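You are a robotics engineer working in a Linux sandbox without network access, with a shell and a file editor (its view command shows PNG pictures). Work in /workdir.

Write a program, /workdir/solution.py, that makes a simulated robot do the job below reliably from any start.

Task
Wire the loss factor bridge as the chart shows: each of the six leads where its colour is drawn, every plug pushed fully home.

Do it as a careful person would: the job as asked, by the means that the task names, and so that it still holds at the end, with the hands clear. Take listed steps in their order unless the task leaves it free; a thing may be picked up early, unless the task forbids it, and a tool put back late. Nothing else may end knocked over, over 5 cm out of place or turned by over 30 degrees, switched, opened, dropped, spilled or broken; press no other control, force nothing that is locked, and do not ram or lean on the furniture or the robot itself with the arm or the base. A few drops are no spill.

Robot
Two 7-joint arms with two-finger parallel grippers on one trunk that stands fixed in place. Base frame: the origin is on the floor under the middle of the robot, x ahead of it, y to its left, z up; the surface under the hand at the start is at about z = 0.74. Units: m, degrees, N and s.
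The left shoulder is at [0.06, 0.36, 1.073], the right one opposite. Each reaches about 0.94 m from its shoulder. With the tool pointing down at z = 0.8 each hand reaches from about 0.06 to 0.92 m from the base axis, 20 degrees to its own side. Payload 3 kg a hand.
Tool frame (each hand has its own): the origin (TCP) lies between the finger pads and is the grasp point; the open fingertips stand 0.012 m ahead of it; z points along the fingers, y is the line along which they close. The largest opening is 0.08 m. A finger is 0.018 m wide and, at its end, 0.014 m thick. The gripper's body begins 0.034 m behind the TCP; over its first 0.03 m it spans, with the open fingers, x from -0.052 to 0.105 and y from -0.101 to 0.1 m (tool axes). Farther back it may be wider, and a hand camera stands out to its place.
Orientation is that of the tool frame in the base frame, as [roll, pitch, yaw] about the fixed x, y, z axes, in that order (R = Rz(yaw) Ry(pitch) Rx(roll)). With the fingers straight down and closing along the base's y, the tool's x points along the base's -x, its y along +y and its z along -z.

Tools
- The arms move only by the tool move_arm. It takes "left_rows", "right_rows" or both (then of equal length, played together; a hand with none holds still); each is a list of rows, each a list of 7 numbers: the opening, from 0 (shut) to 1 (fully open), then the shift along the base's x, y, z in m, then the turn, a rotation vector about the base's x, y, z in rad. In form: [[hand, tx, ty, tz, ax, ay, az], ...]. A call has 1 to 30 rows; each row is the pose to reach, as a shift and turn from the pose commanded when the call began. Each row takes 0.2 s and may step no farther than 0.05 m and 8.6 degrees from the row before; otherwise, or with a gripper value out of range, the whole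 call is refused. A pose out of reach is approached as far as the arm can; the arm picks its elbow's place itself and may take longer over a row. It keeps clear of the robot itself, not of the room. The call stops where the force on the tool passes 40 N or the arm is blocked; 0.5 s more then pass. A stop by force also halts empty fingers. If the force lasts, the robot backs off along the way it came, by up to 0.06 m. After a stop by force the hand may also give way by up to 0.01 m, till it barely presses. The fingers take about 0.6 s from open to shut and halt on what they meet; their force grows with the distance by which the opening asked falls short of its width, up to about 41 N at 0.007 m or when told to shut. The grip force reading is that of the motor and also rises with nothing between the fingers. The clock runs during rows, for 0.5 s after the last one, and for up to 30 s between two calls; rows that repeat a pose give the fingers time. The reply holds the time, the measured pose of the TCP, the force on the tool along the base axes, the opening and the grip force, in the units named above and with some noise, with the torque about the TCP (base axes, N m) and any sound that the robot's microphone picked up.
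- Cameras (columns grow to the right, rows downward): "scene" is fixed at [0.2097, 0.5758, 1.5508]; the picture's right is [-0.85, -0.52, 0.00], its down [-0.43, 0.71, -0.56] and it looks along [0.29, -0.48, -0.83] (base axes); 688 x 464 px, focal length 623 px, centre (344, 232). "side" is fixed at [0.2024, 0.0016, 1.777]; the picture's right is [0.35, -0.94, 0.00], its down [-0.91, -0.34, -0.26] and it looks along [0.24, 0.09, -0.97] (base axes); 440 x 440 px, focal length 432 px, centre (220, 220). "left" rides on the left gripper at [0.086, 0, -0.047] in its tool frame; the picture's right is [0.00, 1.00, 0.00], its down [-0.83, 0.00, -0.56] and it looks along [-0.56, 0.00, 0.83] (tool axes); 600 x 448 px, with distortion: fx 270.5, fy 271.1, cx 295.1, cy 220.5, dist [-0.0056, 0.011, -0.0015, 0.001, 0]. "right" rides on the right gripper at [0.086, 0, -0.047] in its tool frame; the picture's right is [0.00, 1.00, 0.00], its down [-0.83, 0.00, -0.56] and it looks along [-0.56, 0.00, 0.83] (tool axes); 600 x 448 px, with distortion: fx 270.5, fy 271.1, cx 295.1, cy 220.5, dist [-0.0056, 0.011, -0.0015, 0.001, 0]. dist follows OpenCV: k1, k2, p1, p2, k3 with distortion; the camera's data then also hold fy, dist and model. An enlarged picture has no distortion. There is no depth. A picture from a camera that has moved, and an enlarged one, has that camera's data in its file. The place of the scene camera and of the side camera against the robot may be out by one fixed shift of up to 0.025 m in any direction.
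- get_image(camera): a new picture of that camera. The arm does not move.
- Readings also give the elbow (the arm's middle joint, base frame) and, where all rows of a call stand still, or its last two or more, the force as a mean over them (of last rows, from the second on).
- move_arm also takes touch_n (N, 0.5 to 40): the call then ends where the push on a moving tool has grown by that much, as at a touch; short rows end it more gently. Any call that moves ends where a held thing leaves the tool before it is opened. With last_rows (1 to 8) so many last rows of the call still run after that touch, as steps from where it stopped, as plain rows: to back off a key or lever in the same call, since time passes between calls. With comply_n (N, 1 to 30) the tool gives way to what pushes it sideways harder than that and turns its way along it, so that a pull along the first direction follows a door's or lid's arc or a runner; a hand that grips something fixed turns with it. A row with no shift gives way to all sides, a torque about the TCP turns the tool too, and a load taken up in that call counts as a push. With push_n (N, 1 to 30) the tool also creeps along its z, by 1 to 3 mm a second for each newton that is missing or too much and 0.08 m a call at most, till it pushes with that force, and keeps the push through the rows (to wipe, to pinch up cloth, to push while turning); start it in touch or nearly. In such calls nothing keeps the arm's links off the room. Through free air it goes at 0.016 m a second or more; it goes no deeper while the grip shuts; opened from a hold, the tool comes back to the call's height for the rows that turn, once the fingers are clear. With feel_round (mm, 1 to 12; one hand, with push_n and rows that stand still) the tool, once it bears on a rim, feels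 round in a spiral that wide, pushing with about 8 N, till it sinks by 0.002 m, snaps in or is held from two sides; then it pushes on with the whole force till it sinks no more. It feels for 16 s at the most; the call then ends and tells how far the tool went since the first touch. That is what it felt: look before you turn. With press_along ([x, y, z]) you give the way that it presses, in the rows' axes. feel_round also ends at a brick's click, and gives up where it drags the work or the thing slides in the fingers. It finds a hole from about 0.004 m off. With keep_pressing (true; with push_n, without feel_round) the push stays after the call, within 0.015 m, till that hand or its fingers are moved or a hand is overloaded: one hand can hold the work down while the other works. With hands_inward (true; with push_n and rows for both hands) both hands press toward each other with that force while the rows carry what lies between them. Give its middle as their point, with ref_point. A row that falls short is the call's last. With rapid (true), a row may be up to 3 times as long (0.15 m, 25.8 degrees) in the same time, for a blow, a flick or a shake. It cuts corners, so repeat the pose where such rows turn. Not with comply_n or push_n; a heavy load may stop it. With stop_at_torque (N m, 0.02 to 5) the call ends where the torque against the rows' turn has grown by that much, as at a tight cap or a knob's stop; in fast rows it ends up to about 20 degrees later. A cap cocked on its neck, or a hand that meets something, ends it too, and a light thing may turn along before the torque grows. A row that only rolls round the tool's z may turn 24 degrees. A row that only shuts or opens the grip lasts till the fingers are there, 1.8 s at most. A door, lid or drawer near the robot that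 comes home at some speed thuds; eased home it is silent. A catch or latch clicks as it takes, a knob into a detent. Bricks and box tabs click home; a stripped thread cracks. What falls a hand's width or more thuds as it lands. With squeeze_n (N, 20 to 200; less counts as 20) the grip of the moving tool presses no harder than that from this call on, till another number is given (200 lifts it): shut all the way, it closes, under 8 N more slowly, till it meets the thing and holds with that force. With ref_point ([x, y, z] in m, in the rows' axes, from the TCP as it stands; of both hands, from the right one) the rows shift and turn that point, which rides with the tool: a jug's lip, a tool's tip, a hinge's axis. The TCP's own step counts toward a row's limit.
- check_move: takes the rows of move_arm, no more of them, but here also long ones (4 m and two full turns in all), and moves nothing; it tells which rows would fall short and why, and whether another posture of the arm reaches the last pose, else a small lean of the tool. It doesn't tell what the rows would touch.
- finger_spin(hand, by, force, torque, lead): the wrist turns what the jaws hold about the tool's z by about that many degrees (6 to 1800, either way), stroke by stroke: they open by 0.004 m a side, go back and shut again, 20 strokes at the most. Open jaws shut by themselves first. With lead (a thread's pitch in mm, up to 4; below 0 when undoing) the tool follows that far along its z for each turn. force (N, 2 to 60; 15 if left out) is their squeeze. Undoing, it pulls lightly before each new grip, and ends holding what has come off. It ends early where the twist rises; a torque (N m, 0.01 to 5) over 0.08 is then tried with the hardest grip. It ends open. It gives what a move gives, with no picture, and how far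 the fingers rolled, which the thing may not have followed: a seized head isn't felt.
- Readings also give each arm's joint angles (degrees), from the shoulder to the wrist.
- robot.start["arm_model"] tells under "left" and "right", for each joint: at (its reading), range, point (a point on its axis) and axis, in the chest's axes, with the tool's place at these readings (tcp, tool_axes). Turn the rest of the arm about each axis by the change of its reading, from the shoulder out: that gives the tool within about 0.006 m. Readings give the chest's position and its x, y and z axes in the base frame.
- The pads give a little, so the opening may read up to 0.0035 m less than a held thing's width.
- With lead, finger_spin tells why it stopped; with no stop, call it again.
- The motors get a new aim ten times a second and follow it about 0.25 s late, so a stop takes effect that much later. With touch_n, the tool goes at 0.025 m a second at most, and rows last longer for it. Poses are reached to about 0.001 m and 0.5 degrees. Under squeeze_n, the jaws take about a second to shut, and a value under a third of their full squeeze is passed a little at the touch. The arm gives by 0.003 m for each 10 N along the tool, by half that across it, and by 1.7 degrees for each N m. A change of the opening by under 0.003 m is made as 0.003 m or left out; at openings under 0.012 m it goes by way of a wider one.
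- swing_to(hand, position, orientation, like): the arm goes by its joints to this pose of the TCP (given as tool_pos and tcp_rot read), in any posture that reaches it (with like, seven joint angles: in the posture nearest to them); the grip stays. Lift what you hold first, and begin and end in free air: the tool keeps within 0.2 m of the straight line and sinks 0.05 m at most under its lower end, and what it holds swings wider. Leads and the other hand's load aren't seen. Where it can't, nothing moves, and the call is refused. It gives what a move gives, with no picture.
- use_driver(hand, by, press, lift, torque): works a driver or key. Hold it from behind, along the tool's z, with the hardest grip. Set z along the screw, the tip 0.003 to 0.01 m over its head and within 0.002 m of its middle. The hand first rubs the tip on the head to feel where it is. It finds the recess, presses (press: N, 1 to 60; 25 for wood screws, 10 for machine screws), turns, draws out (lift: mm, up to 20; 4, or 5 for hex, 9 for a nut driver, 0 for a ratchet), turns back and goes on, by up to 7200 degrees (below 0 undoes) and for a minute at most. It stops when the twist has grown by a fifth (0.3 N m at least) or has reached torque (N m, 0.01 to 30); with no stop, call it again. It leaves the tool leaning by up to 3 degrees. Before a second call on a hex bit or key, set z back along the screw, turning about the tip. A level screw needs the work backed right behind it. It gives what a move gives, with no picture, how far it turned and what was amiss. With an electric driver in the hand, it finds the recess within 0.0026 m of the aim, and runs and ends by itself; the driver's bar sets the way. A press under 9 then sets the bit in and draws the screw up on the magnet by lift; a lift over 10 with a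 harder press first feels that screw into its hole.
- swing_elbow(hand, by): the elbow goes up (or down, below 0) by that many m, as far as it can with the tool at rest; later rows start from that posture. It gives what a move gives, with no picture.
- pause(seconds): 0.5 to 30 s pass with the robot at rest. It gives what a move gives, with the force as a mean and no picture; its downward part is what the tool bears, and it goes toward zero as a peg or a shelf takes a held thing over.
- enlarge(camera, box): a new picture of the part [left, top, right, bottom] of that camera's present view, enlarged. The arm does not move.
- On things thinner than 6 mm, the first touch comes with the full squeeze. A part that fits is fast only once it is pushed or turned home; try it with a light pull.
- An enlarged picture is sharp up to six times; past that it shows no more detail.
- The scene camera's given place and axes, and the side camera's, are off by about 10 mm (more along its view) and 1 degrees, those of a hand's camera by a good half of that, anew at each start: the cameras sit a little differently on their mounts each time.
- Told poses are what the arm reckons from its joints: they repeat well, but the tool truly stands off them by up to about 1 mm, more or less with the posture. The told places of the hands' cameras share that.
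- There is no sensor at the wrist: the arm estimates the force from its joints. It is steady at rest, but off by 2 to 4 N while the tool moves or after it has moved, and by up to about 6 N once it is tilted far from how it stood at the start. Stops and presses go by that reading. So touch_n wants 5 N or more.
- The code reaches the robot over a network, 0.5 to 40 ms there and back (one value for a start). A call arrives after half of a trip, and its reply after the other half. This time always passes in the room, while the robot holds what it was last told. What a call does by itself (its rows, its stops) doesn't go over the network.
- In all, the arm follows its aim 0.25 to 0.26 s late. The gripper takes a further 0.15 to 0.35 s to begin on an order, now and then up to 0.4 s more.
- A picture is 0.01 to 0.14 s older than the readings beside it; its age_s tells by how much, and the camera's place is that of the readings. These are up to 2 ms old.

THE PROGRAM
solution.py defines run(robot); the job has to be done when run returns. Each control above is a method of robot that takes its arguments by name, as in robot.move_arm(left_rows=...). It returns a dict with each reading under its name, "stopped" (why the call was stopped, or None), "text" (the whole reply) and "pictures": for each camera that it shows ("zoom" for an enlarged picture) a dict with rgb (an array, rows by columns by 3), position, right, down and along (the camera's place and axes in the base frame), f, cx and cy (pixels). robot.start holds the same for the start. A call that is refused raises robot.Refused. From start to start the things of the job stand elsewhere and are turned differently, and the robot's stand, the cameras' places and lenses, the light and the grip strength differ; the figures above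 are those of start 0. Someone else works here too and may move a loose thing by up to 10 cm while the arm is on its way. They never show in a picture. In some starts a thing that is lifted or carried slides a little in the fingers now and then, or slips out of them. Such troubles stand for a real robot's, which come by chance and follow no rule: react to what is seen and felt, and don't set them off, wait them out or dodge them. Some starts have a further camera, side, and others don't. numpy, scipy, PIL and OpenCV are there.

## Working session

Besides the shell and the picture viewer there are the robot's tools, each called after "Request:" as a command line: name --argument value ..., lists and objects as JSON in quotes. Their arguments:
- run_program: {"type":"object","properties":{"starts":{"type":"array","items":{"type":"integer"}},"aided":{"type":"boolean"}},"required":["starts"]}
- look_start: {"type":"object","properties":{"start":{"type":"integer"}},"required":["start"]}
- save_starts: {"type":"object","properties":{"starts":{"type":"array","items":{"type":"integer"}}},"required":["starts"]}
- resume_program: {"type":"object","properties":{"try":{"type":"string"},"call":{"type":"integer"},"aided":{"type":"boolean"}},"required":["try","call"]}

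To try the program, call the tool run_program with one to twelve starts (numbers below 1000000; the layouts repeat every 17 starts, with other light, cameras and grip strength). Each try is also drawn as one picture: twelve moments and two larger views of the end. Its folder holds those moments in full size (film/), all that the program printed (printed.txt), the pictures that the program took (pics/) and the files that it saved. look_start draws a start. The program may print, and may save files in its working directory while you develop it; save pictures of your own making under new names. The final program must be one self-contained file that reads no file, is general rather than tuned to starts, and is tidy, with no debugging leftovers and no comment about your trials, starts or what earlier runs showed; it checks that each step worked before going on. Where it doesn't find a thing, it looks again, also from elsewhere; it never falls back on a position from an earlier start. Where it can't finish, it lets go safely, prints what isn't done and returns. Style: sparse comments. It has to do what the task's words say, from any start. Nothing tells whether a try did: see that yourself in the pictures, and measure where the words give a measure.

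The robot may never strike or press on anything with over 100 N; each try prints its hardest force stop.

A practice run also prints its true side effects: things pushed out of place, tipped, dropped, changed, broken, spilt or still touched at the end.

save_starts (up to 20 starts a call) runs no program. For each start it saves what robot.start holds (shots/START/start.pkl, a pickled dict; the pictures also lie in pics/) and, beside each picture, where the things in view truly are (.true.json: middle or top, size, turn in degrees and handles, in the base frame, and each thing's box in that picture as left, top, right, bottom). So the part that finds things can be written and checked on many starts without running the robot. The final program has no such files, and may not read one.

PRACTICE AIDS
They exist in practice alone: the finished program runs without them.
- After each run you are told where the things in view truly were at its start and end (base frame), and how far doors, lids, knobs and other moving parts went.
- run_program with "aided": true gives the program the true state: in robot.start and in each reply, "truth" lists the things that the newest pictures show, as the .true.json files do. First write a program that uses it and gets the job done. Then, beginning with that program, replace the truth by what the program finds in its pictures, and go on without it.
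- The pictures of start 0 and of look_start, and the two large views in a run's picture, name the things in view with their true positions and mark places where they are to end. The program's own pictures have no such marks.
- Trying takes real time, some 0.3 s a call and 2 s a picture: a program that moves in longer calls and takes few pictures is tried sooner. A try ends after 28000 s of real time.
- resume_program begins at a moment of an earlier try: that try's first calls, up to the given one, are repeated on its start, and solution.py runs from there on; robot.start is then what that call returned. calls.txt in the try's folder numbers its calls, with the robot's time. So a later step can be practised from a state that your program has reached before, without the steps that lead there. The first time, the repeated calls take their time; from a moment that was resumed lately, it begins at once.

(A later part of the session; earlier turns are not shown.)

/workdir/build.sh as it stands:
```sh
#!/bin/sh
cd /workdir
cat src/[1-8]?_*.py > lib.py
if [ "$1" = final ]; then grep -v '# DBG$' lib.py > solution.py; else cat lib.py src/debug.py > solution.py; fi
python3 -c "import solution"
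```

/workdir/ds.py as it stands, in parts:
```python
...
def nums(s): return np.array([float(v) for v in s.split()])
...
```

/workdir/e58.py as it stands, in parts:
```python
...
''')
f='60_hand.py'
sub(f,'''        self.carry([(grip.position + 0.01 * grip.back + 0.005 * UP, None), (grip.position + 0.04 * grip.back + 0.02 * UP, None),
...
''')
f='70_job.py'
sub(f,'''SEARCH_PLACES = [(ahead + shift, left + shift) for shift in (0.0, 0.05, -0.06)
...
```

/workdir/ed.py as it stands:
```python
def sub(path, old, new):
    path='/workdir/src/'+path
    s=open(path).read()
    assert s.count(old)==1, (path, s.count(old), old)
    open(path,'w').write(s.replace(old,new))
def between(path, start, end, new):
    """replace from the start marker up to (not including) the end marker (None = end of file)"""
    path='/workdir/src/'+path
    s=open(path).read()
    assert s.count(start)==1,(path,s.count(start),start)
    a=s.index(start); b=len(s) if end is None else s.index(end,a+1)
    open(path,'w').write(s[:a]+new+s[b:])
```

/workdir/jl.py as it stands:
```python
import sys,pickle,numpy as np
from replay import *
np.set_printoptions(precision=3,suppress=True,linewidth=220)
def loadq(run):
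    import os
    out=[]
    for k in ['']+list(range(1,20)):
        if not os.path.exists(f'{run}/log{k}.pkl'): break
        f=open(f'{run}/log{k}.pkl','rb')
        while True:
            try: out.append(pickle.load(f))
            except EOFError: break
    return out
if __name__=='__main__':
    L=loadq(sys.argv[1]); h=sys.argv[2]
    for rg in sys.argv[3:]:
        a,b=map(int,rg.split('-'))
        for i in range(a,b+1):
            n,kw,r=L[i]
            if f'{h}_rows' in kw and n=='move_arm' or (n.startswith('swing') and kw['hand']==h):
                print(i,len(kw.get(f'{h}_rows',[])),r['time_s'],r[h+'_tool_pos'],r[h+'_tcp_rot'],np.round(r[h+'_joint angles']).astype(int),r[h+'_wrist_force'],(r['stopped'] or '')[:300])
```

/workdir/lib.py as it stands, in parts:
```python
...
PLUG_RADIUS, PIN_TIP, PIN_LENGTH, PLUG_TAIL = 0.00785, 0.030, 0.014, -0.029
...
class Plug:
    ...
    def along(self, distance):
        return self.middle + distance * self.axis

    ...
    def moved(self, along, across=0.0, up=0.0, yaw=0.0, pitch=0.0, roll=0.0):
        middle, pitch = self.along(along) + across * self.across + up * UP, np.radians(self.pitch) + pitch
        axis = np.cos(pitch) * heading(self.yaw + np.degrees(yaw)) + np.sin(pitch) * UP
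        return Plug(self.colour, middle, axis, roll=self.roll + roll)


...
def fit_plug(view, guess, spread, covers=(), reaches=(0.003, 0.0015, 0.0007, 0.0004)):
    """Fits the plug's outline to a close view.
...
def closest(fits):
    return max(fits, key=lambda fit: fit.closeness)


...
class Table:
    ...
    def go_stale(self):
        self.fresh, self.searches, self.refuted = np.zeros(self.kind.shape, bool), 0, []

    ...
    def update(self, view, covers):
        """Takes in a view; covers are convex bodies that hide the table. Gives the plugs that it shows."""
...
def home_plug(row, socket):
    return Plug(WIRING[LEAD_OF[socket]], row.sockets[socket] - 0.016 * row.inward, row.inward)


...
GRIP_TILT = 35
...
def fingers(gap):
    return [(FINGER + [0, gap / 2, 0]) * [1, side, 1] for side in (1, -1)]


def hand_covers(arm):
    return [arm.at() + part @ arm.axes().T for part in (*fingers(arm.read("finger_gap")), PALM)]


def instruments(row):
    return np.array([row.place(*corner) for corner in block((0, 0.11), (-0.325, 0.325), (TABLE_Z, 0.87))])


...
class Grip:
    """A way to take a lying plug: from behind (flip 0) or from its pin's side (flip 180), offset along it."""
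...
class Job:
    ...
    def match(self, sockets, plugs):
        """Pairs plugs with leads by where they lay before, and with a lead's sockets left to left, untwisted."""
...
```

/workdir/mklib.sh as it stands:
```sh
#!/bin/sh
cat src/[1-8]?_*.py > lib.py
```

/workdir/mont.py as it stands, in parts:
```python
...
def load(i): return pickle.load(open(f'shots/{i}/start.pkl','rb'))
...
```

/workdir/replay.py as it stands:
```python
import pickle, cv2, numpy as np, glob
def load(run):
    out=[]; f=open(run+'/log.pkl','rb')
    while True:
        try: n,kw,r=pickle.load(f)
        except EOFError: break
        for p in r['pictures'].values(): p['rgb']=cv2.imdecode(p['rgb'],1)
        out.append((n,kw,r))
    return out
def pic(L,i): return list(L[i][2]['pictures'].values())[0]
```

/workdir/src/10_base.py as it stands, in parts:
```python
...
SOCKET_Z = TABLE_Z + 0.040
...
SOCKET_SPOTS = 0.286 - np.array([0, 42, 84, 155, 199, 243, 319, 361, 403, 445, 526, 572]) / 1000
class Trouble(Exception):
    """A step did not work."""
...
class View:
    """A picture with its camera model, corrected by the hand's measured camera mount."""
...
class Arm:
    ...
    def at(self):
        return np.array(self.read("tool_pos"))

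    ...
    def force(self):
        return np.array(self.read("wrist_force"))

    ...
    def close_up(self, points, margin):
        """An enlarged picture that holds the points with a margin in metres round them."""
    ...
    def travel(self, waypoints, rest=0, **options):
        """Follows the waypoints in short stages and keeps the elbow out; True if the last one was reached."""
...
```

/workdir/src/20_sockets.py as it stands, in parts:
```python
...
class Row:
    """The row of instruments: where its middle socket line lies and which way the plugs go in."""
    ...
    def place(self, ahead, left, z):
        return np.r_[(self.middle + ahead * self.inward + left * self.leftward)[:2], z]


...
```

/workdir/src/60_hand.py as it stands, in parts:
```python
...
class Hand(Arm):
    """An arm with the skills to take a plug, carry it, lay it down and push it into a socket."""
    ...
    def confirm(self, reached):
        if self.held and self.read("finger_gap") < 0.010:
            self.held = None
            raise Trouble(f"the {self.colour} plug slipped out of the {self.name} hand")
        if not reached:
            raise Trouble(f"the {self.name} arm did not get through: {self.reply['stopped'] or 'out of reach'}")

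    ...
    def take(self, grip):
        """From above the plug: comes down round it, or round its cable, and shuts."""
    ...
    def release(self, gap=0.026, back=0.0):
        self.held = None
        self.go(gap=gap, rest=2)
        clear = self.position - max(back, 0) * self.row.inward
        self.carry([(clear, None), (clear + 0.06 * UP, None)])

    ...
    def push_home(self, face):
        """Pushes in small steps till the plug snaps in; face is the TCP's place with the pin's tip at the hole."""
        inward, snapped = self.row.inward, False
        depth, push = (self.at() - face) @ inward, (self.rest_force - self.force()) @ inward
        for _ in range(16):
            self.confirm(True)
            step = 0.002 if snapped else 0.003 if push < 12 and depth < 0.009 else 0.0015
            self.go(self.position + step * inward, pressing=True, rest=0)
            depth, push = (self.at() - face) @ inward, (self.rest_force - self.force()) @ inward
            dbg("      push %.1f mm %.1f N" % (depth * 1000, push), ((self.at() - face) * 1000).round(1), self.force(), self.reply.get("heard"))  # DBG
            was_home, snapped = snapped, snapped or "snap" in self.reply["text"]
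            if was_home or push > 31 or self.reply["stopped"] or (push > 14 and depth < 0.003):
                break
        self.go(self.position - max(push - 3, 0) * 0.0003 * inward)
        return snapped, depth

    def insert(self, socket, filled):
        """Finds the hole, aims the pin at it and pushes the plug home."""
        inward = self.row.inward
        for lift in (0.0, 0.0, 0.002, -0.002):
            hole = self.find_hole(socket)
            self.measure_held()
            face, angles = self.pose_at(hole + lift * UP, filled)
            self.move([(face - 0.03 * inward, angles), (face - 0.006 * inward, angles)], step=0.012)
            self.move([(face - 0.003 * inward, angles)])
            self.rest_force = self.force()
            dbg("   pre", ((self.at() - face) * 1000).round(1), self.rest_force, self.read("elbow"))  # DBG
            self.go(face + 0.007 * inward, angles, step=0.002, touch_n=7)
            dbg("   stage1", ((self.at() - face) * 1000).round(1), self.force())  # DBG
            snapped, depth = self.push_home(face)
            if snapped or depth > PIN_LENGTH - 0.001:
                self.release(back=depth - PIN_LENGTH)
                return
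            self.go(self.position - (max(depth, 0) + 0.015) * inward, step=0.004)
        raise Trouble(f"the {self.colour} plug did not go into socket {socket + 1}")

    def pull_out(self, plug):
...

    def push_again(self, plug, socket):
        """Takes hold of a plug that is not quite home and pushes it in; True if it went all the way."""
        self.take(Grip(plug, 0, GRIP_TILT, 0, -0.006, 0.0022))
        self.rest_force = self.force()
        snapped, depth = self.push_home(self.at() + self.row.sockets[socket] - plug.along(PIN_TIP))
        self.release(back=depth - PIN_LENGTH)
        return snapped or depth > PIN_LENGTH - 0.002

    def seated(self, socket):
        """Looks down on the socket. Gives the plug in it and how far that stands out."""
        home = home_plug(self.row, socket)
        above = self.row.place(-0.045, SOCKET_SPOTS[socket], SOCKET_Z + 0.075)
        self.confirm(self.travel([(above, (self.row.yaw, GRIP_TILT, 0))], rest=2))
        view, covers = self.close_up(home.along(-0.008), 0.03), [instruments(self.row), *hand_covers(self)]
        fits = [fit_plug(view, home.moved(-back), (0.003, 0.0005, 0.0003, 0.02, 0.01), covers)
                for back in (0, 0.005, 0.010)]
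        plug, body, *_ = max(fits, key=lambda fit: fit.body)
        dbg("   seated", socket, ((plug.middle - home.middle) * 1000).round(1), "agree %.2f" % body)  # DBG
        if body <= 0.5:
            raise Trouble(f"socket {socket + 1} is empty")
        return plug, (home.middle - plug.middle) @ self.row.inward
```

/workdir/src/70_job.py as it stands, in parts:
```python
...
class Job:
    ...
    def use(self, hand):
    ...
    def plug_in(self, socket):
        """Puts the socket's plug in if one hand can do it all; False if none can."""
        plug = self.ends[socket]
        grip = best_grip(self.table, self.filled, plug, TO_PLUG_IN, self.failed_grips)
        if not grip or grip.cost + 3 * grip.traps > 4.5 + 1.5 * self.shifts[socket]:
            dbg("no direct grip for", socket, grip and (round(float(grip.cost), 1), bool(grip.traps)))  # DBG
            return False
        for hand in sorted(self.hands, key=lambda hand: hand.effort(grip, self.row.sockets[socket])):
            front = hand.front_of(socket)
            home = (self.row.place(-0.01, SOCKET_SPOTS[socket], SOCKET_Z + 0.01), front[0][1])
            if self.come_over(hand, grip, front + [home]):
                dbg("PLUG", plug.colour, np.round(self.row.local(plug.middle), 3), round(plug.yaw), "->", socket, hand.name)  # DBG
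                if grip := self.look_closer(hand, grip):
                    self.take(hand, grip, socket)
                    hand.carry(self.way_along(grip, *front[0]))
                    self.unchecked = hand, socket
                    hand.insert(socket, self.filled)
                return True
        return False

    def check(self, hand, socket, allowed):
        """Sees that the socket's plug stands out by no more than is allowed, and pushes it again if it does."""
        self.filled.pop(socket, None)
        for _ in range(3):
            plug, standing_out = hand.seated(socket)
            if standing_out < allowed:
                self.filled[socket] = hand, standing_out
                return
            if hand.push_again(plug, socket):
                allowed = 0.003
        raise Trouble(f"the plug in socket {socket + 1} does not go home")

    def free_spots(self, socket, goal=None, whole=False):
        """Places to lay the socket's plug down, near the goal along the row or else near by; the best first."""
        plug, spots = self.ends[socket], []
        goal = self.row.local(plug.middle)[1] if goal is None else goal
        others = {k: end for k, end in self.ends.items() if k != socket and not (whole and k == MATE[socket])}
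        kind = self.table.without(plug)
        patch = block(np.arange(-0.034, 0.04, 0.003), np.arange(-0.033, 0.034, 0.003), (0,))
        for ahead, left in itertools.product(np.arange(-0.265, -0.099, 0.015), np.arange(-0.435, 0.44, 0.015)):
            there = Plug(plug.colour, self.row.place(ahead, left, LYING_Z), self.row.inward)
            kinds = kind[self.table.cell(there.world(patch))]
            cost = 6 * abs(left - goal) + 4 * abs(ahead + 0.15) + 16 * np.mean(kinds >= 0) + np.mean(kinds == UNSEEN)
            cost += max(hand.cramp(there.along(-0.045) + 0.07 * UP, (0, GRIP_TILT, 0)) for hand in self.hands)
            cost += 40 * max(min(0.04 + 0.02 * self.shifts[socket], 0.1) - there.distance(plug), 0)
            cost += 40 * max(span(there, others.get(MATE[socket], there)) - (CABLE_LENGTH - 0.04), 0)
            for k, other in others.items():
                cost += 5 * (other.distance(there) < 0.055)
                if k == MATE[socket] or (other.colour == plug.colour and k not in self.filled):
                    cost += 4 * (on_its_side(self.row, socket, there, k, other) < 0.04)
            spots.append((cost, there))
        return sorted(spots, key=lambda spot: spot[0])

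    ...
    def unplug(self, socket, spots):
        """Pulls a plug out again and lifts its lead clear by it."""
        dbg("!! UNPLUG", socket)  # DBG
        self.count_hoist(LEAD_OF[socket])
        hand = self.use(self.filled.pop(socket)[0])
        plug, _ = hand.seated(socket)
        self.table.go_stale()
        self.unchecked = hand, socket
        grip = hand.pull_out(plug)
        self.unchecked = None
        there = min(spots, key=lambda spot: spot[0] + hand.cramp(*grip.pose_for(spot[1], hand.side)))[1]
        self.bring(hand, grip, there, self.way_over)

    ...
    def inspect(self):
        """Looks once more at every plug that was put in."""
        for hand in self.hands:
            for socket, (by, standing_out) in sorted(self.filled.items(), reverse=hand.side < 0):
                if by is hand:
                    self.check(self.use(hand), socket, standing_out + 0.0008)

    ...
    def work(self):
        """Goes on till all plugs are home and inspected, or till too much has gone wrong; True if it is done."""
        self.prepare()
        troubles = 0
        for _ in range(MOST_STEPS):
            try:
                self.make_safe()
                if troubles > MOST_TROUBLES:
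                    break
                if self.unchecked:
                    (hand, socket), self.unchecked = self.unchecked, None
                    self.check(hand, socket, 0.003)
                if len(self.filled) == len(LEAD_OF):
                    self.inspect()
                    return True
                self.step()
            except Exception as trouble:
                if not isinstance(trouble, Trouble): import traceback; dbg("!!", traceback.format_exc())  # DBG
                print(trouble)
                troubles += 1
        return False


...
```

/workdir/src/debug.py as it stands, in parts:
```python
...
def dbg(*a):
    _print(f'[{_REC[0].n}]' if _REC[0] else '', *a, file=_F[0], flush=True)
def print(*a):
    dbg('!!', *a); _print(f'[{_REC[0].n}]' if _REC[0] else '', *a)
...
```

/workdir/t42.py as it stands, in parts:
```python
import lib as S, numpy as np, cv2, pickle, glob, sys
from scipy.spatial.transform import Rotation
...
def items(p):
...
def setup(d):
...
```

View /workdir/v/a.png

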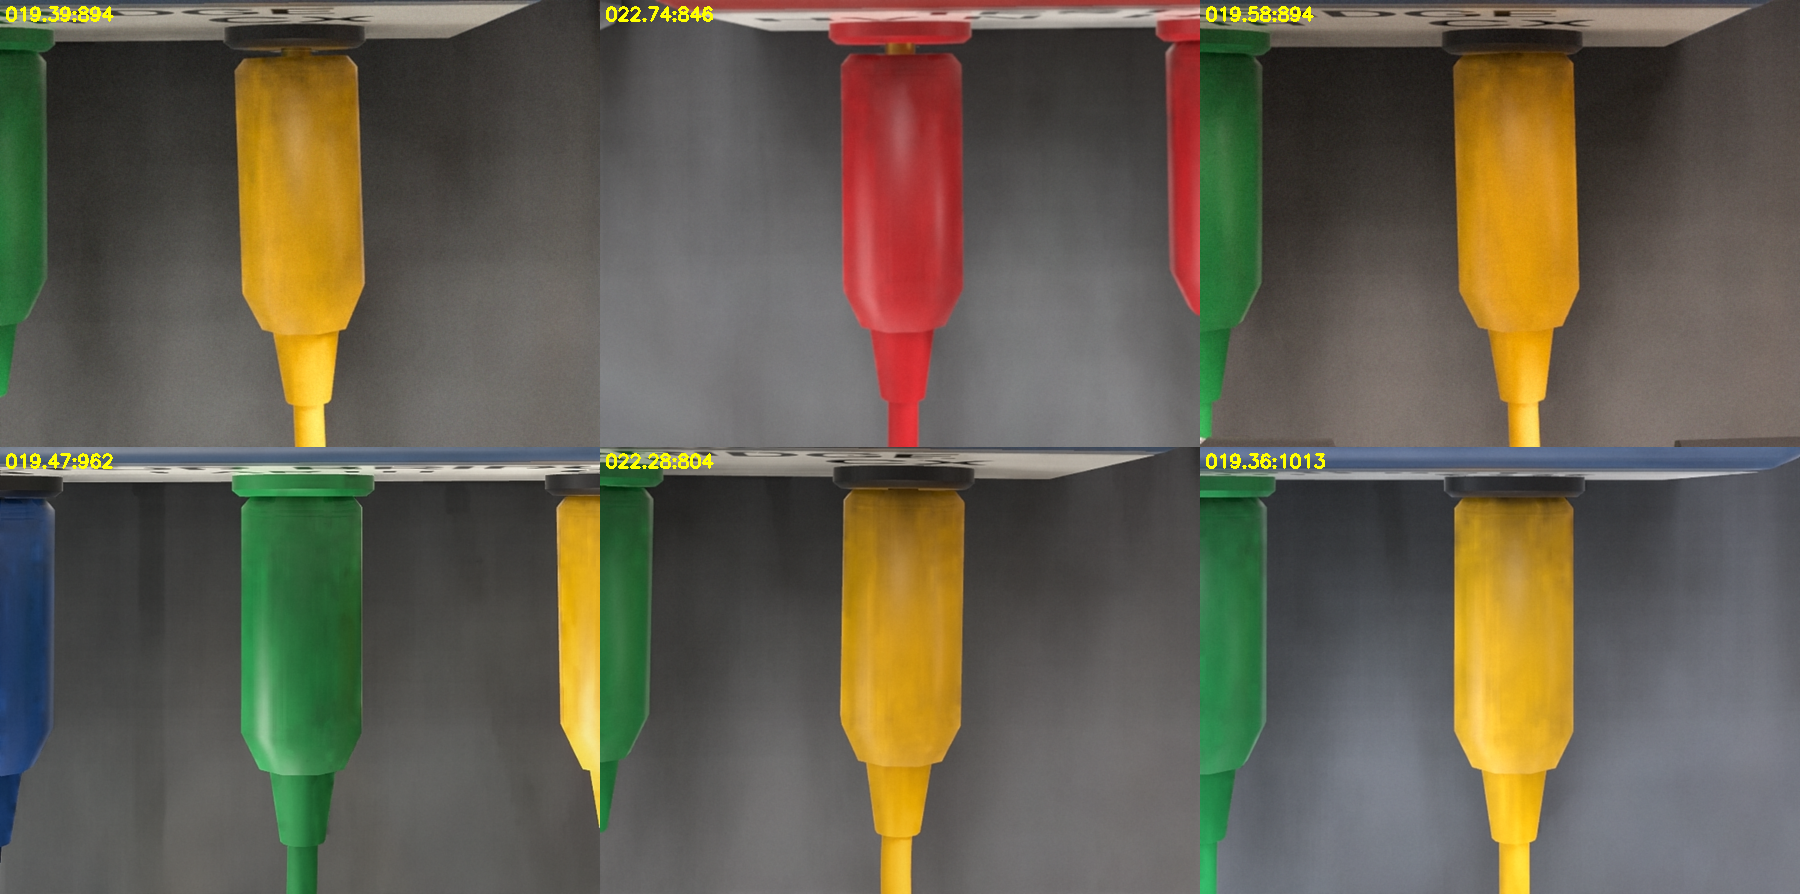

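```bash
cd /workdir && cat > t49.py <<'EOF'
import re,glob,collections,numpy as np,sys
R=[]
for f in sorted(sum((glob.glob(f'runs/{p}_*/dbg.txt') for p in sys.argv[1:]),[])):
    cur=None
    for l in open(f):
        if g:=re.search(r'PLUG \w+ .*-> (\d+) (\w+)',l): s,h=int(g[1]),g[2][0]
        elif g:=re.search(r' pre \[.*?\] \[(.*?)\]',l): cur=dict(run=f.split('/')[1],s=s,h=h,f0=np.array(g[1].split(),float),P=[])
        elif cur and (g:=re.search(r'push (\S+) mm (\S+) N \[(.*?)\] \[(.*?)\] (\S+)',l)):
            cur['P'].append((float(g[1]),float(g[2]),np.array(g[4].split(),float)-cur['f0'],'snap' in g[5]))
        elif cur and (g:=re.search(r'seated (\d+) \[ *(\S+)',l)):
            cur['x']=float(g[2]); R.append(cur); cur=None
print(len(R))
G=collections.defaultdict(list)
for r in R:
    P=r['P']
    if not P: continue
    k=next((i for i,p in enumerate(P) if p[3]),len(P)-1)
    m=max(P[:k+1],key=lambda p:p[1]); r.update(need=m[1],fy=m[2][1],fz=m[2][2],end=P[-1][0],snap=P[k][3],fend=P[-1][1])
    G[r['s'],r['h']].append(r)
for key in sorted(G):
    g=G[key]; print(key,len(g),'need %.1f fy %.1f fz %.1f slid %d nosnap %d'%(*[np.mean([r[n] for r in g]) for n in('need','fy','fz')],sum(r['end']>17.5 for r in g),sum(not r['snap'] for r in g)))
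A=[r for g in G.values() for r in g]
base={run:np.median([r['need'] for r in A if r['run']==run]) for run in {r['run'] for r in A}}
lat=np.array([np.hypot(r['fy'],r['fz'])/r['need'] for r in A]); ex=np.array([r['need']/base[r['run']] for r in A])
for a,b in((0,.1),(.1,.2),(.2,.3),(.3,.4),(.4,.5),(.5,2)):
    m=(lat>=a)&(lat<b); print(a,b,m.sum(),'rel. need %.2f'%(ex[m].mean() if m.any() else 0))
print('base',sorted(round(v) for v in base.values()))
print('slid',[(r['s'],round(r['end']),r['x']) for r in A if r['end']>17.5])
EOF
python3 t49.py 018 019 020 021 022
```

```text
439
(0, 'l') 37 need 14.8 fy 2.0 fz 1.1 slid 0 nosnap 0
(1, 'l') 37 need 15.0 fy 2.4 fz 0.7 slid 0 nosnap 0
(2, 'l') 37 need 14.7 fy 3.1 fz 0.7 slid 0 nosnap 0
(2, 'r') 1 need 14.0 fy -2.4 fz 2.8 slid 0 nosnap 0
(3, 'l') 32 need 14.9 fy 3.4 fz 1.9 slid 1 nosnap 0
(3, 'r') 4 need 15.2 fy -7.3 fz 0.8 slid 0 nosnap 0
(4, 'l') 18 need 14.4 fy 3.8 fz 1.6 slid 0 nosnap 0
(4, 'r') 18 need 14.5 fy -4.9 fz 1.6 slid 0 nosnap 0
(5, 'l') 28 need 14.5 fy 3.5 fz 1.4 slid 0 nosnap 0
(5, 'r') 8 need 13.9 fy -4.5 fz 0.8 slid 0 nosnap 0
(6, 'l') 26 need 13.4 fy 4.4 fz 1.7 slid 0 nosnap 0
(6, 'r') 10 need 15.7 fy -3.9 fz 2.1 slid 0 nosnap 0
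(7, 'l') 4 need 12.1 fy 2.6 fz 1.3 slid 0 nosnap 0
(7, 'r') 34 need 14.2 fy -3.9 fz 1.0 slid 1 nosnap 0
(8, 'l') 4 need 11.3 fy 4.5 fz 1.9 slid 0 nosnap 0
(8, 'r') 32 need 13.1 fy -3.6 fz 0.5 slid 0 nosnap 0
(9, 'l') 18 need 14.2 fy 5.1 fz 2.1 slid 3 nosnap 3
(9, 'r') 18 need 15.8 fy -3.9 fz 1.3 slid 2 nosnap 1
(10, 'r') 37 need 14.1 fy -2.7 fz 0.5 slid 0 nosnap 0
(11, 'l') 1 need 24.5 fy 11.9 fz 4.8 slid 0 nosnap 0
(11, 'r') 35 need 13.9 fy -2.7 fz 2.2 slid 1 nosnap 0
0 0.1 22 rel. need 1.04
0.1 0.2 86 rel. need 1.07
0.2 0.3 143 rel. need 1.06
0.3 0.4 102 rel. need 1.01
0.4 0.5 59 rel. need 0.92
0.5 2 27 rel. need 0.82
base [11, 11, 12, 12, 12, 13, 13, 13, 13, 13, 14, 14, 14, 14, 14, 14, 14, 14, 14, 14, 14, 14, 15, 15, 15, 15, 15, 15, 16, 16, 16, 16, 16, 16, 16, 18]
slid [(3, 20, -0.7), (7, 18, 0.1), (11, 20, -0.1), (9, 21, 0.4), (9, 18, -5.3), (9, 26, -1.4), (9, 22, -4.7), (9, 24, -4.7)]
```

```bash
cd /workdir && cat mkheld.py; sed -n 1,12p t45.py; grep -m2 -E "^\[[0-9]+\] (left|right) " runs/022_start74/dbg.txt
```

```text
# collects the pictures of held plugs with the outcome of the push
import sys,re,glob,pickle,numpy as np
from jl import loadq
from ds import nums
for run in sorted(sum((glob.glob(f'runs/{a}_start*') for a in sys.argv[1:]),[])):
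    L=loadq(run); mounts={}; out=[]; cur=None
    for l in open(run+'/dbg.txt'):
        if g:=re.match(r'\[\d+\] (left|right) \d+ \S+ \[(.*?)\] \[(.*?)\] \[(.*?)\]',l): mounts[g[1]]=np.r_[np.radians(nums(g[2])),nums(g[3])/1000]
        if g:=re.search(r'PLUG (\w+) .*-> (\d+) (\w+)',l): colour,sock,hand=g[1],int(g[2]),g[3]; k=0
        if g:=re.search(r'fit .* pitch (\S+)',l): pitch=float(g[1])
        if g:=re.search(r"grip \('RearGrip', 0, 35, (\S+), (\S+), (\S+),",l): off,cl=float(g[2]),float(g[3])
        if g:=re.match(r'\[(\d+)\] +held: (.*)',l):
            i=int(g[1]); j=i
            while hand+'_finger_gap' not in L[j][2]: j-=1
            q=L[j][2]; cur=dict(run=run[5:].replace('_start','.'),call=i,pic=L[i][2]['pictures']['zoom'],mount=mounts[hand],pos=q[hand+'_tool_pos'],rot=q[hand+'_tcp_rot'],gap=q[hand+'_finger_gap'],colour=colour,sock=sock,hand=hand,pitch=pitch,off=off,cl=cl,k=k,text=g[2],push=[]); out.append(cur); k+=1
        if (g:=re.search(r'push (\S+) mm (\S+) N \[(.*?)\] \[(.*?)\]',l)) and cur: cur['push'].append((float(g[1]),float(g[2]),nums(g[3]),nums(g[4])))
        if 'seated' in l: cur=None
    pickle.dump(out,open('held/'+run[5:]+'.pkl','wb')); print(run,len(out))
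from t42 import *
out=[]
for d in items(sys.argv[1]):
    v,g,cov=setup(d)
    def fit(shift,roll): return S.fit_plug(v,g.moved(shift,roll=roll),(0.004,0.001,0.003,0.02,0.08),cov)
    f0=max([fit(s,0) for s in np.arange(-0.012,0.013,0.004)],key=lambda f:f.closeness); slid=(f0.plug.middle-g.middle)@g.axis
    F=[fit(slid,r) for r in np.radians(np.arange(-22.5,22,2.5))]
    P=d['push']; miss=not P or P[-1][0]<5
    out.append(dict(id=(d['run'],d['call']),miss=miss,slid=slid,q=[f.closeness for f in F],tip=[(f.plug.along(.03)-g.along(.03))[2]*1000 for f in F],old=(fit(0,0).plug.along(.03)-g.along(.03))[2]*1000,P=P,hand=d['hand']))
pickle.dump(out,open(sys.argv[2],'wb'))
[18] left 32 0.06 [-0.56 -0.69  0.69] [0.  0.7 7.4] [ 0.627 -0.084  0.78   0.001]
[47] right 51 0.1 [-0.14 -0.72  0.67] [-4.7 -5.7 -3.1] [ 0.627 -0.084  0.781 -0.002]
```

```bash
cd /workdir && cat > mkseat.py <<'EOF'
import sys,re,glob,pickle,numpy as np
from jl import loadq
from ds import nums
out=[]
for run in sorted(sum((glob.glob(f'runs/{a}_start*') for a in sys.argv[1:]),[])):
    L=loadq(run); mounts={}; rows={}; seen=set()
    for l in open(run+'/dbg.txt'):
        if g:=re.match(r'\[\d+\] (left|right) \d+ \S+ \[(.*?)\] \[(.*?)\] \[(.*?)\]',l): mounts[g[1]]=np.r_[np.radians(nums(g[2])),nums(g[3])/1000]; rows[g[1]]=nums(g[4])
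        if g:=re.match(r'\[(\d+)\] +seated (\d+) \[(.*?)\] agree (\S+)',l):
            i=int(g[1]); hand=L[i][1]['camera']; x=nums(g[3])[0]; a=float(g[4])
            if a<0.9 or x<-0.25 or i%23==0:
                out.append(dict(run=run[5:].replace('_start','.'),call=i,pic=L[i][2]['pictures']['zoom'],mount=mounts[hand],row=rows[hand],sock=int(g[2]),x=x,a=a))
pickle.dump(out,open('seat.pkl','wb')); print(len(out))
EOF
python3 mkseat.py 019 020 021 022 && cat > t50.py <<'EOF'
import pickle,cv2,numpy as np,lib as S
for d in pickle.load(open('seat.pkl','rb')):
    v=S.View(dict(d['pic'],rgb=cv2.imdecode(d['pic']['rgb'],1)),d['mount']); row=S.Row(d['row']); home=S.home_plug(row,d['sock']); cov=[S.instruments(row)]
    def fit(g,sp): return S.fit_plug(v,g,sp,cov)
    old=max((fit(home.moved(-b),(0.003,0.0005,0.0003,0.02,0.01)) for b in (0,0.005,0.01)),key=lambda f:f.body)
    sp=(0.003,0.0007,0.0005,0.04,0.02)
    r=S.closest(fit(home.moved(-b),sp) for b in (0,0.005,0.01)); b=(home.middle-r.plug.middle)@row.inward
    new=S.closest(fit(home.moved(-b,roll=q),sp) for q in np.radians((-15,-7.5,0,7.5,15,22.5)))
    emp=max(fit(home.moved(-b,0.021,roll=q),sp).body for b in (0,0.005,0.01) for q in (0,))
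    X=lambda f:(f.plug.middle-home.middle)@row.inward*1000
    if d['a']<0.86 or d['x']<-0.35 or new.body<0.85 or emp>0.35: print(d['run'],d['call'],d['sock'],'log %.1f %.2f | old %.1f %.2f | new %.1f %.2f roll %.0f | empty %.2f'%(d['x'],d['a'],X(old),old.body,X(new),new.body,np.degrees(new.plug.roll),emp))
EOF
python3 t50.py
```

```text
91
019.34 432 4 log -0.4 1.00 | old -0.2 1.00 | new -0.1 1.00 roll 0 | empty 0.00
019.34 824 9 log -6.7 0.74 | old -6.3 0.75 | new -6.5 0.99 roll 22 | empty 0.00
019.34 849 9 log -4.5 0.64 | old -4.2 0.63 | new -4.1 0.93 roll -7 | empty 0.00
019.34 868 9 log -0.6 0.99 | old -0.3 0.99 | new -0.2 0.99 roll 0 | empty 0.00
019.34 887 9 log -0.4 0.99 | old -0.1 0.99 | new 0.1 0.99 roll 0 | empty 0.00
019.34 910 4 log -0.5 1.00 | old -0.3 1.00 | new -0.3 1.00 roll 0 | empty 0.00
019.36 992 9 log -0.5 1.00 | old -0.6 0.99 | new -0.6 0.99 roll 0 | empty 0.00
019.36 1013 9 log -0.6 1.00 | old -0.7 1.00 | new -0.7 0.99 roll 0 | empty 0.00
019.37 540 8 log 0.4 0.74 | old 0.3 0.74 | new -0.1 0.99 roll -15 | empty 0.00
019.37 898 8 log 0.1 0.81 | old -0.0 0.81 | new -0.2 0.99 roll -15 | empty 0.00
019.39 873 9 log -1.4 0.61 | old -1.3 0.60 | new -1.4 1.00 roll -7 | empty 0.00
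019.39 891 6 log 0.2 0.85 | old 0.3 0.84 | new 0.3 0.85 roll 0 | empty 0.02
019.39 894 9 log -1.4 0.62 | old -1.3 0.59 | new -1.3 1.00 roll -7 | empty 0.00
019.45 937 6 log 0.3 0.74 | old 0.5 0.75 | new 0.5 0.75 roll 0 | empty 0.00
019.47 455 8 log -0.5 1.00 | old -0.7 1.00 | new -0.7 1.00 roll 0 | empty 0.00
019.47 941 9 log -0.5 0.61 | old -0.6 0.62 | new -0.8 1.00 roll -7 | empty 0.00
019.47 958 6 log -0.5 0.90 | old -0.7 0.88 | new -0.7 0.89 roll 0 | empty 0.02
019.47 962 8 log -0.6 1.00 | old -0.8 1.00 | new -0.8 1.00 roll 0 | empty 0.00
019.47 964 9 log -0.2 0.61 | old -0.4 0.62 | new -0.6 1.00 roll -7 | empty 0.00
019.50 590 1 log 0.1 0.57 | old -0.0 0.57 | new 0.1 1.00 roll -15 | empty 0.00
019.50 848 1 log 0.6 0.67 | old 0.4 0.67 | new 0.3 1.00 roll 22 | empty 0.00
019.58 854 9 log -4.7 0.81 | old -5.0 0.74 | new -5.0 1.00 roll -7 | empty 0.00
019.58 873 9 log -0.6 1.00 | old -0.9 1.00 | new -0.9 1.00 roll 0 | empty 0.01
019.58 891 6 log -0.0 0.78 | old -0.3 0.78 | new -0.3 0.77 roll 0 | empty 0.02
019.58 894 9 log -0.7 1.00 | old -1.0 1.00 | new -1.0 1.00 roll 0 | empty 0.00
020.1 804 2 log 0.2 0.85 | old 0.3 0.85 | new 0.3 0.85 roll 0 | empty 0.01
020.13 1001 11 log -0.4 1.00 | old -0.0 1.00 | new 0.1 1.00 roll 0 | empty 0.00
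021.12 983 2 log 0.3 0.83 | old 0.1 0.84 | new 0.2 0.84 roll 0 | empty 0.00
021.13 979 1 log 0.8 0.81 | old 0.7 0.81 | new 0.3 1.00 roll -15 | empty 0.00
021.13 1176 11 log -0.1 0.72 | old 0.3 0.72 | new 0.4 1.00 roll -15 | empty 0.00
021.13 1238 1 log 0.9 0.74 | old 0.7 0.74 | new 0.4 1.00 roll -15 | empty 0.00
021.13 1267 11 log -0.5 0.76 | old -0.0 0.76 | new 0.1 1.00 roll -15 | empty 0.00
021.14 541 4 log 0.2 0.70 | old -0.1 0.72 | new -0.2 1.00 roll 22 | empty 0.00
021.14 1060 4 log 0.1 0.70 | old -0.3 0.70 | new -0.2 1.00 roll 22 | empty 0.00
021.3 1127 2 log 0.6 0.84 | old 0.5 0.84 | new 0.4 0.85 roll 0 | empty 0.00
022.28 765 9 log -4.7 0.75 | old -4.4 0.76 | new -4.5 1.00 roll 7 | empty 0.00
022.33 681 7 log 0.1 0.66 | old -0.3 0.66 | new 0.0 1.00 roll 22 | empty 0.00
022.33 869 9 log -5.3 0.99 | old -5.7 0.99 | new -5.7 0.99 roll 0 | empty 0.00
022.33 929 7 log 0.2 0.73 | old -0.3 0.71 | new -0.0 1.00 roll 22 | empty 0.00
022.72 463 6 log -0.1 0.81 | old -0.4 0.81 | new -0.4 0.81 roll 0 | empty 0.00
022.72 1027 2 log 0.2 0.75 | old -0.1 0.74 | new -0.1 0.74 roll 0 | empty 0.33
022.72 1035 6 log 0.1 0.62 | old -0.2 0.62 | new -0.1 0.61 roll 0 | empty 0.00
022.74 291 3 log -0.7 0.99 | old -1.1 0.99 | new -1.1 1.00 roll 0 | empty 0.00
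022.74 846 3 log -0.8 1.00 | old -1.2 1.00 | new -1.2 1.00 roll 0 | empty 0.00
```

```bash
cd /workdir && cat > e59.py <<'EOF'
from ed import *
f='60_hand.py'
sub(f,'''        for _ in range(16):
            self.confirm(True)
''','''        deepest = PIN_LENGTH + min(0.003 + PIN_LENGTH - depth, 0.008)
        for _ in range(16):
            self.confirm(True)
''')
sub(f,'''            if was_home or push > 31 or self.reply["stopped"] or (push > 14 and depth < 0.003):
''','''            if was_home or push > 31 or depth > deepest or self.reply["stopped"] or (push > 14 and depth < 0.003):
''')
sub(f,'''"""Finds the hole, aims the pin at it and pushes the plug home."""''','''"""Finds the hole, aims the pin at it and pushes; True if the plug snapped in without sliding in the fingers."""''')
sub(f,'''                self.release(back=depth - PIN_LENGTH)
                return
''','''                self.release(back=depth - PIN_LENGTH)
                return snapped and depth < PIN_LENGTH + 0.003
''')
between(f,'    def push_again(self, plug, socket):',None,'''    def push_again(self, plug, socket):
        """Takes fresh hold of a plug that is not quite home and pushes it on."""
        self.take(Grip(plug, 0, GRIP_TILT, 0, -0.006, 0.0022))
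        self.rest_force = self.force()
        _, depth = self.push_home(self.at() + self.row.sockets[socket] - plug.along(PIN_TIP))
        self.release(back=depth - PIN_LENGTH)

    def seated(self, socket):
        """Looks down on the socket. Gives the plug in it, or None, and how far that stands out."""
        home = home_plug(self.row, socket)
        above = self.row.place(-0.045, SOCKET_SPOTS[socket], SOCKET_Z + 0.075)
        self.confirm(self.travel([(above, (self.row.yaw, GRIP_TILT, 0))], rest=2))
        view, covers = self.close_up(home.along(-0.008), 0.03), [instruments(self.row), *hand_covers(self)]

        def fit(back, roll):
            return fit_plug(view, home.moved(-back, roll=roll), (0.003, 0.0007, 0.0005, 0.04, 0.02), covers)

        back = (home.middle - closest(fit(back, 0) for back in (0, 0.005, 0.010)).plug.middle) @ self.row.inward
        plug, body, *_ = closest(fit(back, roll) for roll in np.radians(np.arange(-15, 23, 7.5)))
        dbg("   seated", socket, ((plug.middle - home.middle) * 1000).round(1), "agree %.2f" % body)  # DBG
        return plug if body > 0.4 else None, (home.middle - plug.middle) @ self.row.inward
''')
f='70_job.py'
sub(f,'''                    hand.insert(socket, self.filled)
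''','''                    self.check(hand, socket, 0.0012 if hand.insert(socket, self.filled) else 0.0)
''')
between(f,'    def check(self, hand, socket, allowed):','    def free_spots','''    def check(self, hand, socket, allowed):
        """Sees that the socket's plug stands out by less than is allowed, and else pushes it again."""
        self.filled.pop(socket, None)
        self.unchecked = hand, socket
        for limit in (allowed, 0.0004, 0.0008, 0.0012):
            plug, standing_out = self.use(hand).seated(socket)
            if not plug:
                self.unchecked = None
                raise Trouble(f"socket {socket + 1} is empty")
            if standing_out < limit:
                self.filled[socket], self.unchecked = (hand, standing_out), None
                return
            dbg("!! again", socket)  # DBG
            hand.push_again(plug, socket)
        raise Trouble(f"the plug in socket {socket + 1} does not go home")

''')
sub(f,'''        hand = self.use(self.filled.pop(socket)[0])
        plug, _ = hand.seated(socket)
        self.table.go_stale()
        self.unchecked = hand, socket
        grip = hand.pull_out(plug)
''','''        hand = self.filled.pop(socket)[0]
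        self.unchecked = hand, socket
        self.table.go_stale()
        plug, _ = self.use(hand).seated(socket)
        if not plug:
            return
        grip = hand.pull_out(plug)
''')
sub(f,'self.check(self.use(hand), socket, standing_out + 0.0008)','self.check(hand, socket, standing_out + 0.0008)')
sub(f,'''                    (hand, socket), self.unchecked = self.unchecked, None
                    self.check(hand, socket, 0.003)
''','''                    self.check(*self.unchecked, 0.0)
''')
EOF
set -e; python3 e59.py; cat >> src/debug.py <<'EOF'

_insert = Hand.insert
def _forced(self, socket, filled):
    return _insert(self, socket, filled) and socket % 2 == 0
Hand.insert = _forced
_push = Hand.push_home
def _short(self, face):
    depth = (self.at() - face) @ self.row.inward
    if depth < 0.008 and not getattr(self, 'n', 0) % 3:
        self.n = getattr(self, 'n', 0) + 1
        go, heard = self.go, []
        def stop(*a, **k):
            if k.get('pressing') and heard: return True
            r = go(*a, **k)
            if 'snap' in self.reply['text']: heard.append(1); dbg('!! SHORT')
            return r
        self.go = stop
        try: s, d = _push(self, face)
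        finally: del self.go
        return False, d
    self.n = getattr(self, 'n', 0) + (depth < 0.008)
    return _push(self, face)
Hand.push_home = _short
EOF
./build.sh; ./mklib.sh; python3 tidy.py | cut -c1-150
```

```text
never read: []
unused in pose_for {'side'}
1694 lines
['# The sockets from left to right: capacitor 0-2, source 3-5, bridge 6-9, specimen 10-11.', "# Views of the sockets for the calibration: the hand's y
```

Request:
run_program --starts '[74,39,47]'

```text
start 74: the program ran to its end; ended at 1272 s after 969 calls; force stops 0; side effects: none; picture: runs/023_start74/film.png
truly, at the start (base frame, m): yellow test lead middle [0.328, 0.258, 0.743]; yellow test plug middle [0.471, 0.256, 0.748], turned -104.0 degrees; yellow test plug middle [0.455, 0.193, 0.748], turned -103.0 degrees; red test lead middle [0.396, 0.159, 0.743]; red test plug middle [0.539, 0.168, 0.748], turned -99.0 degrees; red test plug middle [0.528, 0.103, 0.748], turned -100.0 degrees; black test lead middle [0.438, -0.052, 0.743]; black test plug middle [0.552, 0.034, 0.748], turned -66.0 degrees; black test plug middle [0.579, -0.026, 0.748], turned -66.0 degrees; green test lead middle [0.406, -0.202, 0.744]; green test plug middle [0.537, -0.143, 0.748], turned -79.0 degrees; green test plug middle [0.548, -0.206, 0.748], turned -80.0 degrees; red test lead middle [0.385, -0.263, 0.744]; red test plug middle [0.527, -0.252, 0.748], turned -98.0 degrees; red test plug middle [0.519, -0.318, 0.748], turned -99.0 degrees; blue test lead middle [0.411, -0.389, 0.743]
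truly, at the end (base frame, m): yellow test lead middle [0.475, -0.308, 0.758]; yellow test plug middle [0.611, -0.243, 0.78], turned -91.0 degrees; yellow test plug middle [0.611, -0.37, 0.78], turned -90.0 degrees; red test lead middle [0.477, 0.123, 0.757]; red test plug middle [0.611, 0.202, 0.78], turned -90.0 degrees; red test plug middle [0.611, 0.047, 0.78], turned -90.0 degrees; black test lead middle [0.487, -0.005, 0.754]; black test plug middle [0.611, 0.118, 0.78], turned -90.0 degrees; black test plug middle [0.611, -0.117, 0.78], turned -90.0 degrees; green test lead middle [0.503, -0.107, 0.764]; green test plug middle [0.611, -0.041, 0.78], turned -90.0 degrees; green test plug middle [0.611, -0.201, 0.78], turned -90.0 degrees; red test lead middle [0.507, -0.16, 0.761]; red test plug middle [0.611, 0.003, 0.78], turned -90.0 degrees; red test plug middle [0.611, -0.324, 0.78], turned -91.0 degrees; blue test lead middle [0.501, -0.002, 0.764]
[472] the red plug slipped out of the right hand
[969] All six leads are wired.

start 39: the program ran to its end; ended at 1245 s after 919 calls; force stops 0; side effects: none; picture: runs/023_start39/film.png
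truly, at the start (base frame, m): yellow test lead middle [0.403, 0.393, 0.743]; yellow test plug middle [0.546, 0.399, 0.748], turned -101.0 degrees; yellow test plug middle [0.533, 0.335, 0.748], turned -101.0 degrees; red test lead middle [0.496, 0.256, 0.743]; red test plug middle [0.637, 0.281, 0.748], turned -93.0 degrees; red test plug middle [0.634, 0.215, 0.748], turned -93.0 degrees; black test lead middle [0.41, 0.097, 0.743]; black test plug middle [0.545, 0.145, 0.748], turned -84.0 degrees; black test plug middle [0.553, 0.08, 0.748], turned -84.0 degrees; green test lead middle [0.42, -0.023, 0.743]; green test plug middle [0.555, 0.025, 0.748], turned -84.0 degrees; green test plug middle [0.562, -0.04, 0.748], turned -84.0 degrees; red test lead middle [0.418, -0.185, 0.743]; red test plug middle [0.53, -0.096, 0.748], turned -64.0 degrees; red test plug middle [0.558, -0.155, 0.748], turned -66.0 degrees; blue test lead middle [0.565, -0.252, 0.743]
truly, at the end (base frame, m): yellow test lead middle [0.525, -0.16, 0.758]; yellow test plug middle [0.661, -0.093, 0.78], turned -89.0 degrees; yellow test plug middle [0.661, -0.22, 0.78], turned -90.0 degrees; red test lead middle [0.527, 0.276, 0.756]; red test plug middle [0.661, 0.352, 0.78], turned -90.0 degrees; red test plug middle [0.661, 0.197, 0.78], turned -90.0 degrees; black test lead middle [0.535, 0.149, 0.757]; black test plug middle [0.661, 0.268, 0.78], turned -90.0 degrees; black test plug middle [0.661, 0.033, 0.78], turned -90.0 degrees; green test lead middle [0.528, 0.032, 0.755]; green test plug middle [0.661, 0.109, 0.78], turned -90.0 degrees; green test plug middle [0.661, -0.051, 0.78], turned -90.0 degrees; red test lead middle [0.553, -0.009, 0.761]; red test plug middle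 [0.66, 0.153, 0.78], turned -89.0 degrees; red test plug middle [0.661, -0.174, 0.78], turned -90.0 degrees; blue test lead middle [0.551, 0.148, 0.762]
[919] All six leads are wired.

start 47: the program ran to its end; ended at 1653 s after 1214 calls; force stops 0; side effects: none; picture: runs/023_start47/film.png
truly, at the start (base frame, m): yellow test lead middle [0.316, 0.458, 0.743]; yellow test plug middle [0.457, 0.453, 0.748], turned -107.0 degrees; yellow test plug middle [0.445, 0.392, 0.748], turned -106.0 degrees; red test lead middle [0.427, 0.398, 0.743]; red test plug middle [0.564, 0.352, 0.748], turned -121.0 degrees; red test plug middle [0.528, 0.297, 0.748], turned -120.0 degrees; black test lead middle [0.427, 0.229, 0.743]; black test plug middle [0.57, 0.237, 0.748], turned -100.0 degrees; black test plug middle [0.558, 0.172, 0.748], turned -100.0 degrees; green test lead middle [0.386, 0.0, 0.743]; green test plug middle [0.512, 0.067, 0.748], turned -75.0 degrees; green test plug middle [0.529, 0.004, 0.748], turned -75.0 degrees; red test lead middle [0.439, -0.105, 0.744]; red test plug middle [0.57, -0.046, 0.748], turned -79.0 degrees; red test plug middle [0.582, -0.111, 0.748], turned -79.0 degrees; blue test lead middle [0.342, -0.145, 0.743]
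truly, at the end (base frame, m): yellow test lead middle [0.477, -0.102, 0.757]; yellow test plug middle [0.611, -0.043, 0.78], turned -90.0 degrees; yellow test plug middle [0.611, -0.17, 0.78], turned -90.0 degrees; red test lead middle [0.478, 0.321, 0.757]; red test plug middle [0.611, 0.402, 0.78], turned -90.0 degrees; red test plug middle [0.611, 0.247, 0.78], turned -90.0 degrees; black test lead middle [0.486, 0.202, 0.756]; black test plug middle [0.611, 0.318, 0.78], turned -90.0 degrees; black test plug middle [0.611, 0.083, 0.78], turned -90.0 degrees; green test lead middle [0.478, 0.08, 0.756]; green test plug middle [0.611, 0.159, 0.78], turned -90.0 degrees; green test plug middle [0.611, -0.001, 0.78], turned -90.0 degrees; red test lead middle [0.504, 0.032, 0.761]; red test plug middle [0.611, 0.203, 0.78], turned -89.0 degrees; red test plug middle [0.611, -0.124, 0.78], turned -90.0 degrees; blue test lead middle [0.501, 0.196, 0.767]
[622] the right arm did not get through: stopped in row 3 (right hand): the force on the tool changed by as much as was asked; the commanded pose now lies on the row's line, as far along as the tool got
[809] the blue plug has slid too far in the fingers
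[1214] All six leads are wired.
```

```bash
cd /workdir && for s in 74 39 47; do echo "== $s"; grep -E "seated|again|SHORT|!!" runs/023_start$s/dbg.txt | sed -E 's/ +/ /g; s/seated ([0-9]+) \[ ?(\S+) .*agree (\S+)/s\1:\2/; s/^\[[0-9]+\] //' | tr '\n' ' ' | cut -c1-900; echo; done
```

```text
== 74
!! SHORT s0:0.7 s2:0.4 !! SHORT s3:0.4 !! SHORT s6:-1.5 !! again 6 s6:0.2 s5:0.1 s8:0.4 !! the red plug slipped out of the right hand !! SHORT s4:-0.2 s10:0.6 !! SHORT s7:-1.3 !! again 7 s7:0.4 s1:0.8 s11:0.6 s9:0.4 s0:0.6 s1:0.7 s2:0.4 s3:0.1 s11:0.7 s10:0.3 s9:0.3 s8:0.4 s7:0.3 s6:-0.2 s5:0.2 s4:-0.1 !! filled [0, 1, 2, 3, 4, 5, 6, 7, 8, 9, 10, 11] !! All six leads are wired. 

== 39
!! SHORT s0:-0.7 !! again 0 s0:0.4 s2:0.3 s3:0.3 !! SHORT s5:0.5 s6:0.3 !! SHORT s8:0.3 !! SHORT s4:0. s10:0.6 s7:0.3 s1:0.7 !! SHORT s11:0.9 s9:0.2 s0:0.4 s1:0.2 s2:0.2 s3:0.3 s4:-0.2 s5:0.2 s6:0.3 s9:-0.1 s11:0.8 s10:0.8 s8:0.5 s7:0.4 !! filled [0, 1, 2, 3, 4, 5, 6, 7, 8, 9, 10, 11] !! All six leads are wired. 

== 47
!! SHORT s0:-0.1 !! again 0 s0:0.7 s2:0.5 s3:0.3 !! SHORT s6:-1.3 !! again 6 s6:-0.5 !! again 6 s6:-0.3 s5:-0.2 !! again 5 s5:-0.1 s8:-0.7 !! SHORT s4:0.2 !! the right arm did not get through: stopped in row 3 (right hand): the force on the tool changed by as much as was asked; the commanded pose now lies on the row's line, as far along as the tool got !! SHORT s10:-0.7 !! again 10 s10:0.3 !! the blue plug has slid too far in the fingers !! SHORT s1:0.8 s7:-0.1 !! again 7 s7:-0.6 !! again 7 s7:-0.2 s11:0.3 s9:0.4 s0:0.9 s1:0.6 s2:0.6 s3:0.5 s4:-0. s5:0. s6:-0.1 s7:-0.3 s8:-0.7 s11:0.2 s10:0.1 s9:0.4 !! filled [0, 1, 2, 3, 4, 5, 6, 7, 8, 9, 10, 11] !! All six leads are wired. 
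```

```bash
cd /workdir && cp debug_plain.txt src/debug.py && cat > e60.py <<'EOF'
from ed import *
f='70_job.py'
sub(f,'''                    self.check(hand, socket, 0.0012 if hand.insert(socket, self.filled) else 0.0)
''','''                    self.check(hand, socket, 0.0012 if hand.insert(socket, self.filled) else -np.inf)
''')
sub(f,'''                    self.check(*self.unchecked, 0.0)
''','''                    self.check(*self.unchecked, -np.inf)
''')
EOF
python3 e60.py && ./build.sh && grep -c "_forced\|SHORT" solution.py; awk -F'[][]' '$2>=790 && $2<=850' runs/023_start47/dbg.txt | grep -v "push \|plan" | cut -c1-130; echo; awk -F'[][]' '$2>=600 && $2<=625' runs/023_start47/dbg.txt | cut -c1-130
```

```text
0
[790]    hole 2 [0.4 0.  0.4]
[791]    held: along -0.4 across 0.2 up 0.1 yaw -0.0 pitch 11.7 agree 1.00 1.00 roll -10
[793]    pre [-1.8  0.2  0.2] [-1.3  2.2  0.5] [0.2161, 0.6181, 1.1979]
[794]     move_arm stopped: stopped in row 6 (left hand): the force on the tool changed by as much as was asked; the commanded pos
[794]    stage1 [ 4.6 -0.3  0.2] [-2.   2.2 -0.8]
[808]    hole 2 [ 1.3  0.1 -0.9]
[809]    held: along -0.2 across -0.3 up -0.0 yaw 0.3 pitch 10.9 agree 1.00 1.00 roll 0
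[809] !! the blue plug has slid too far in the fingers
[831] PLUG blue [-0.102  0.24 ] 0 -> 1 left
[832]    fit [0.526 0.355 0.751] yaw -0.5 pitch 7.4 agree 0.99 1.00 score 1.63
[832]    grip ('RearGrip', 0, 35, 0, -0.006, 0.0022, False, 0.0) 0.0
[835]    gap 0.0149 29.7 [ 0.001 -0.     0.001] [-1.1  2.6 -0.1]
[844]    hole 2 [0.7 0.1 0.2]
[845]    held: along -0.6 across -0.2 up -0.7 yaw 0.0 pitch 10.2 agree 1.00 1.00 roll 0
[847]    pre [-2.1 -0.2  0.1] [-1.5  0.9 -1.4] [0.211, 0.6269, 1.1871]
[848]    stage1 [ 5.  -0.4 -0.2] [-6.2  1.1 -0.2]

[614] PULL 10 red [-0.045 -0.226] -40 -> [-0.16  -0.225] right
[615]    grip ('Tow', 0, 22, 0, 0, 0, False, 8.11) 11.96
[618]    gap 0.0046 31.0 [0.001 0.    0.001] [ 0.2 -1.7  5.5]
[622]     move_arm stopped: stopped in row 3 (right hand): the force on the tool changed by as much as was asked; the commanded po
[622] !! the right arm did not get through: stopped in row 3 (right hand): the force on the tool changed by as much as was asked; 
[625] plan -0.03 [10] {}
```

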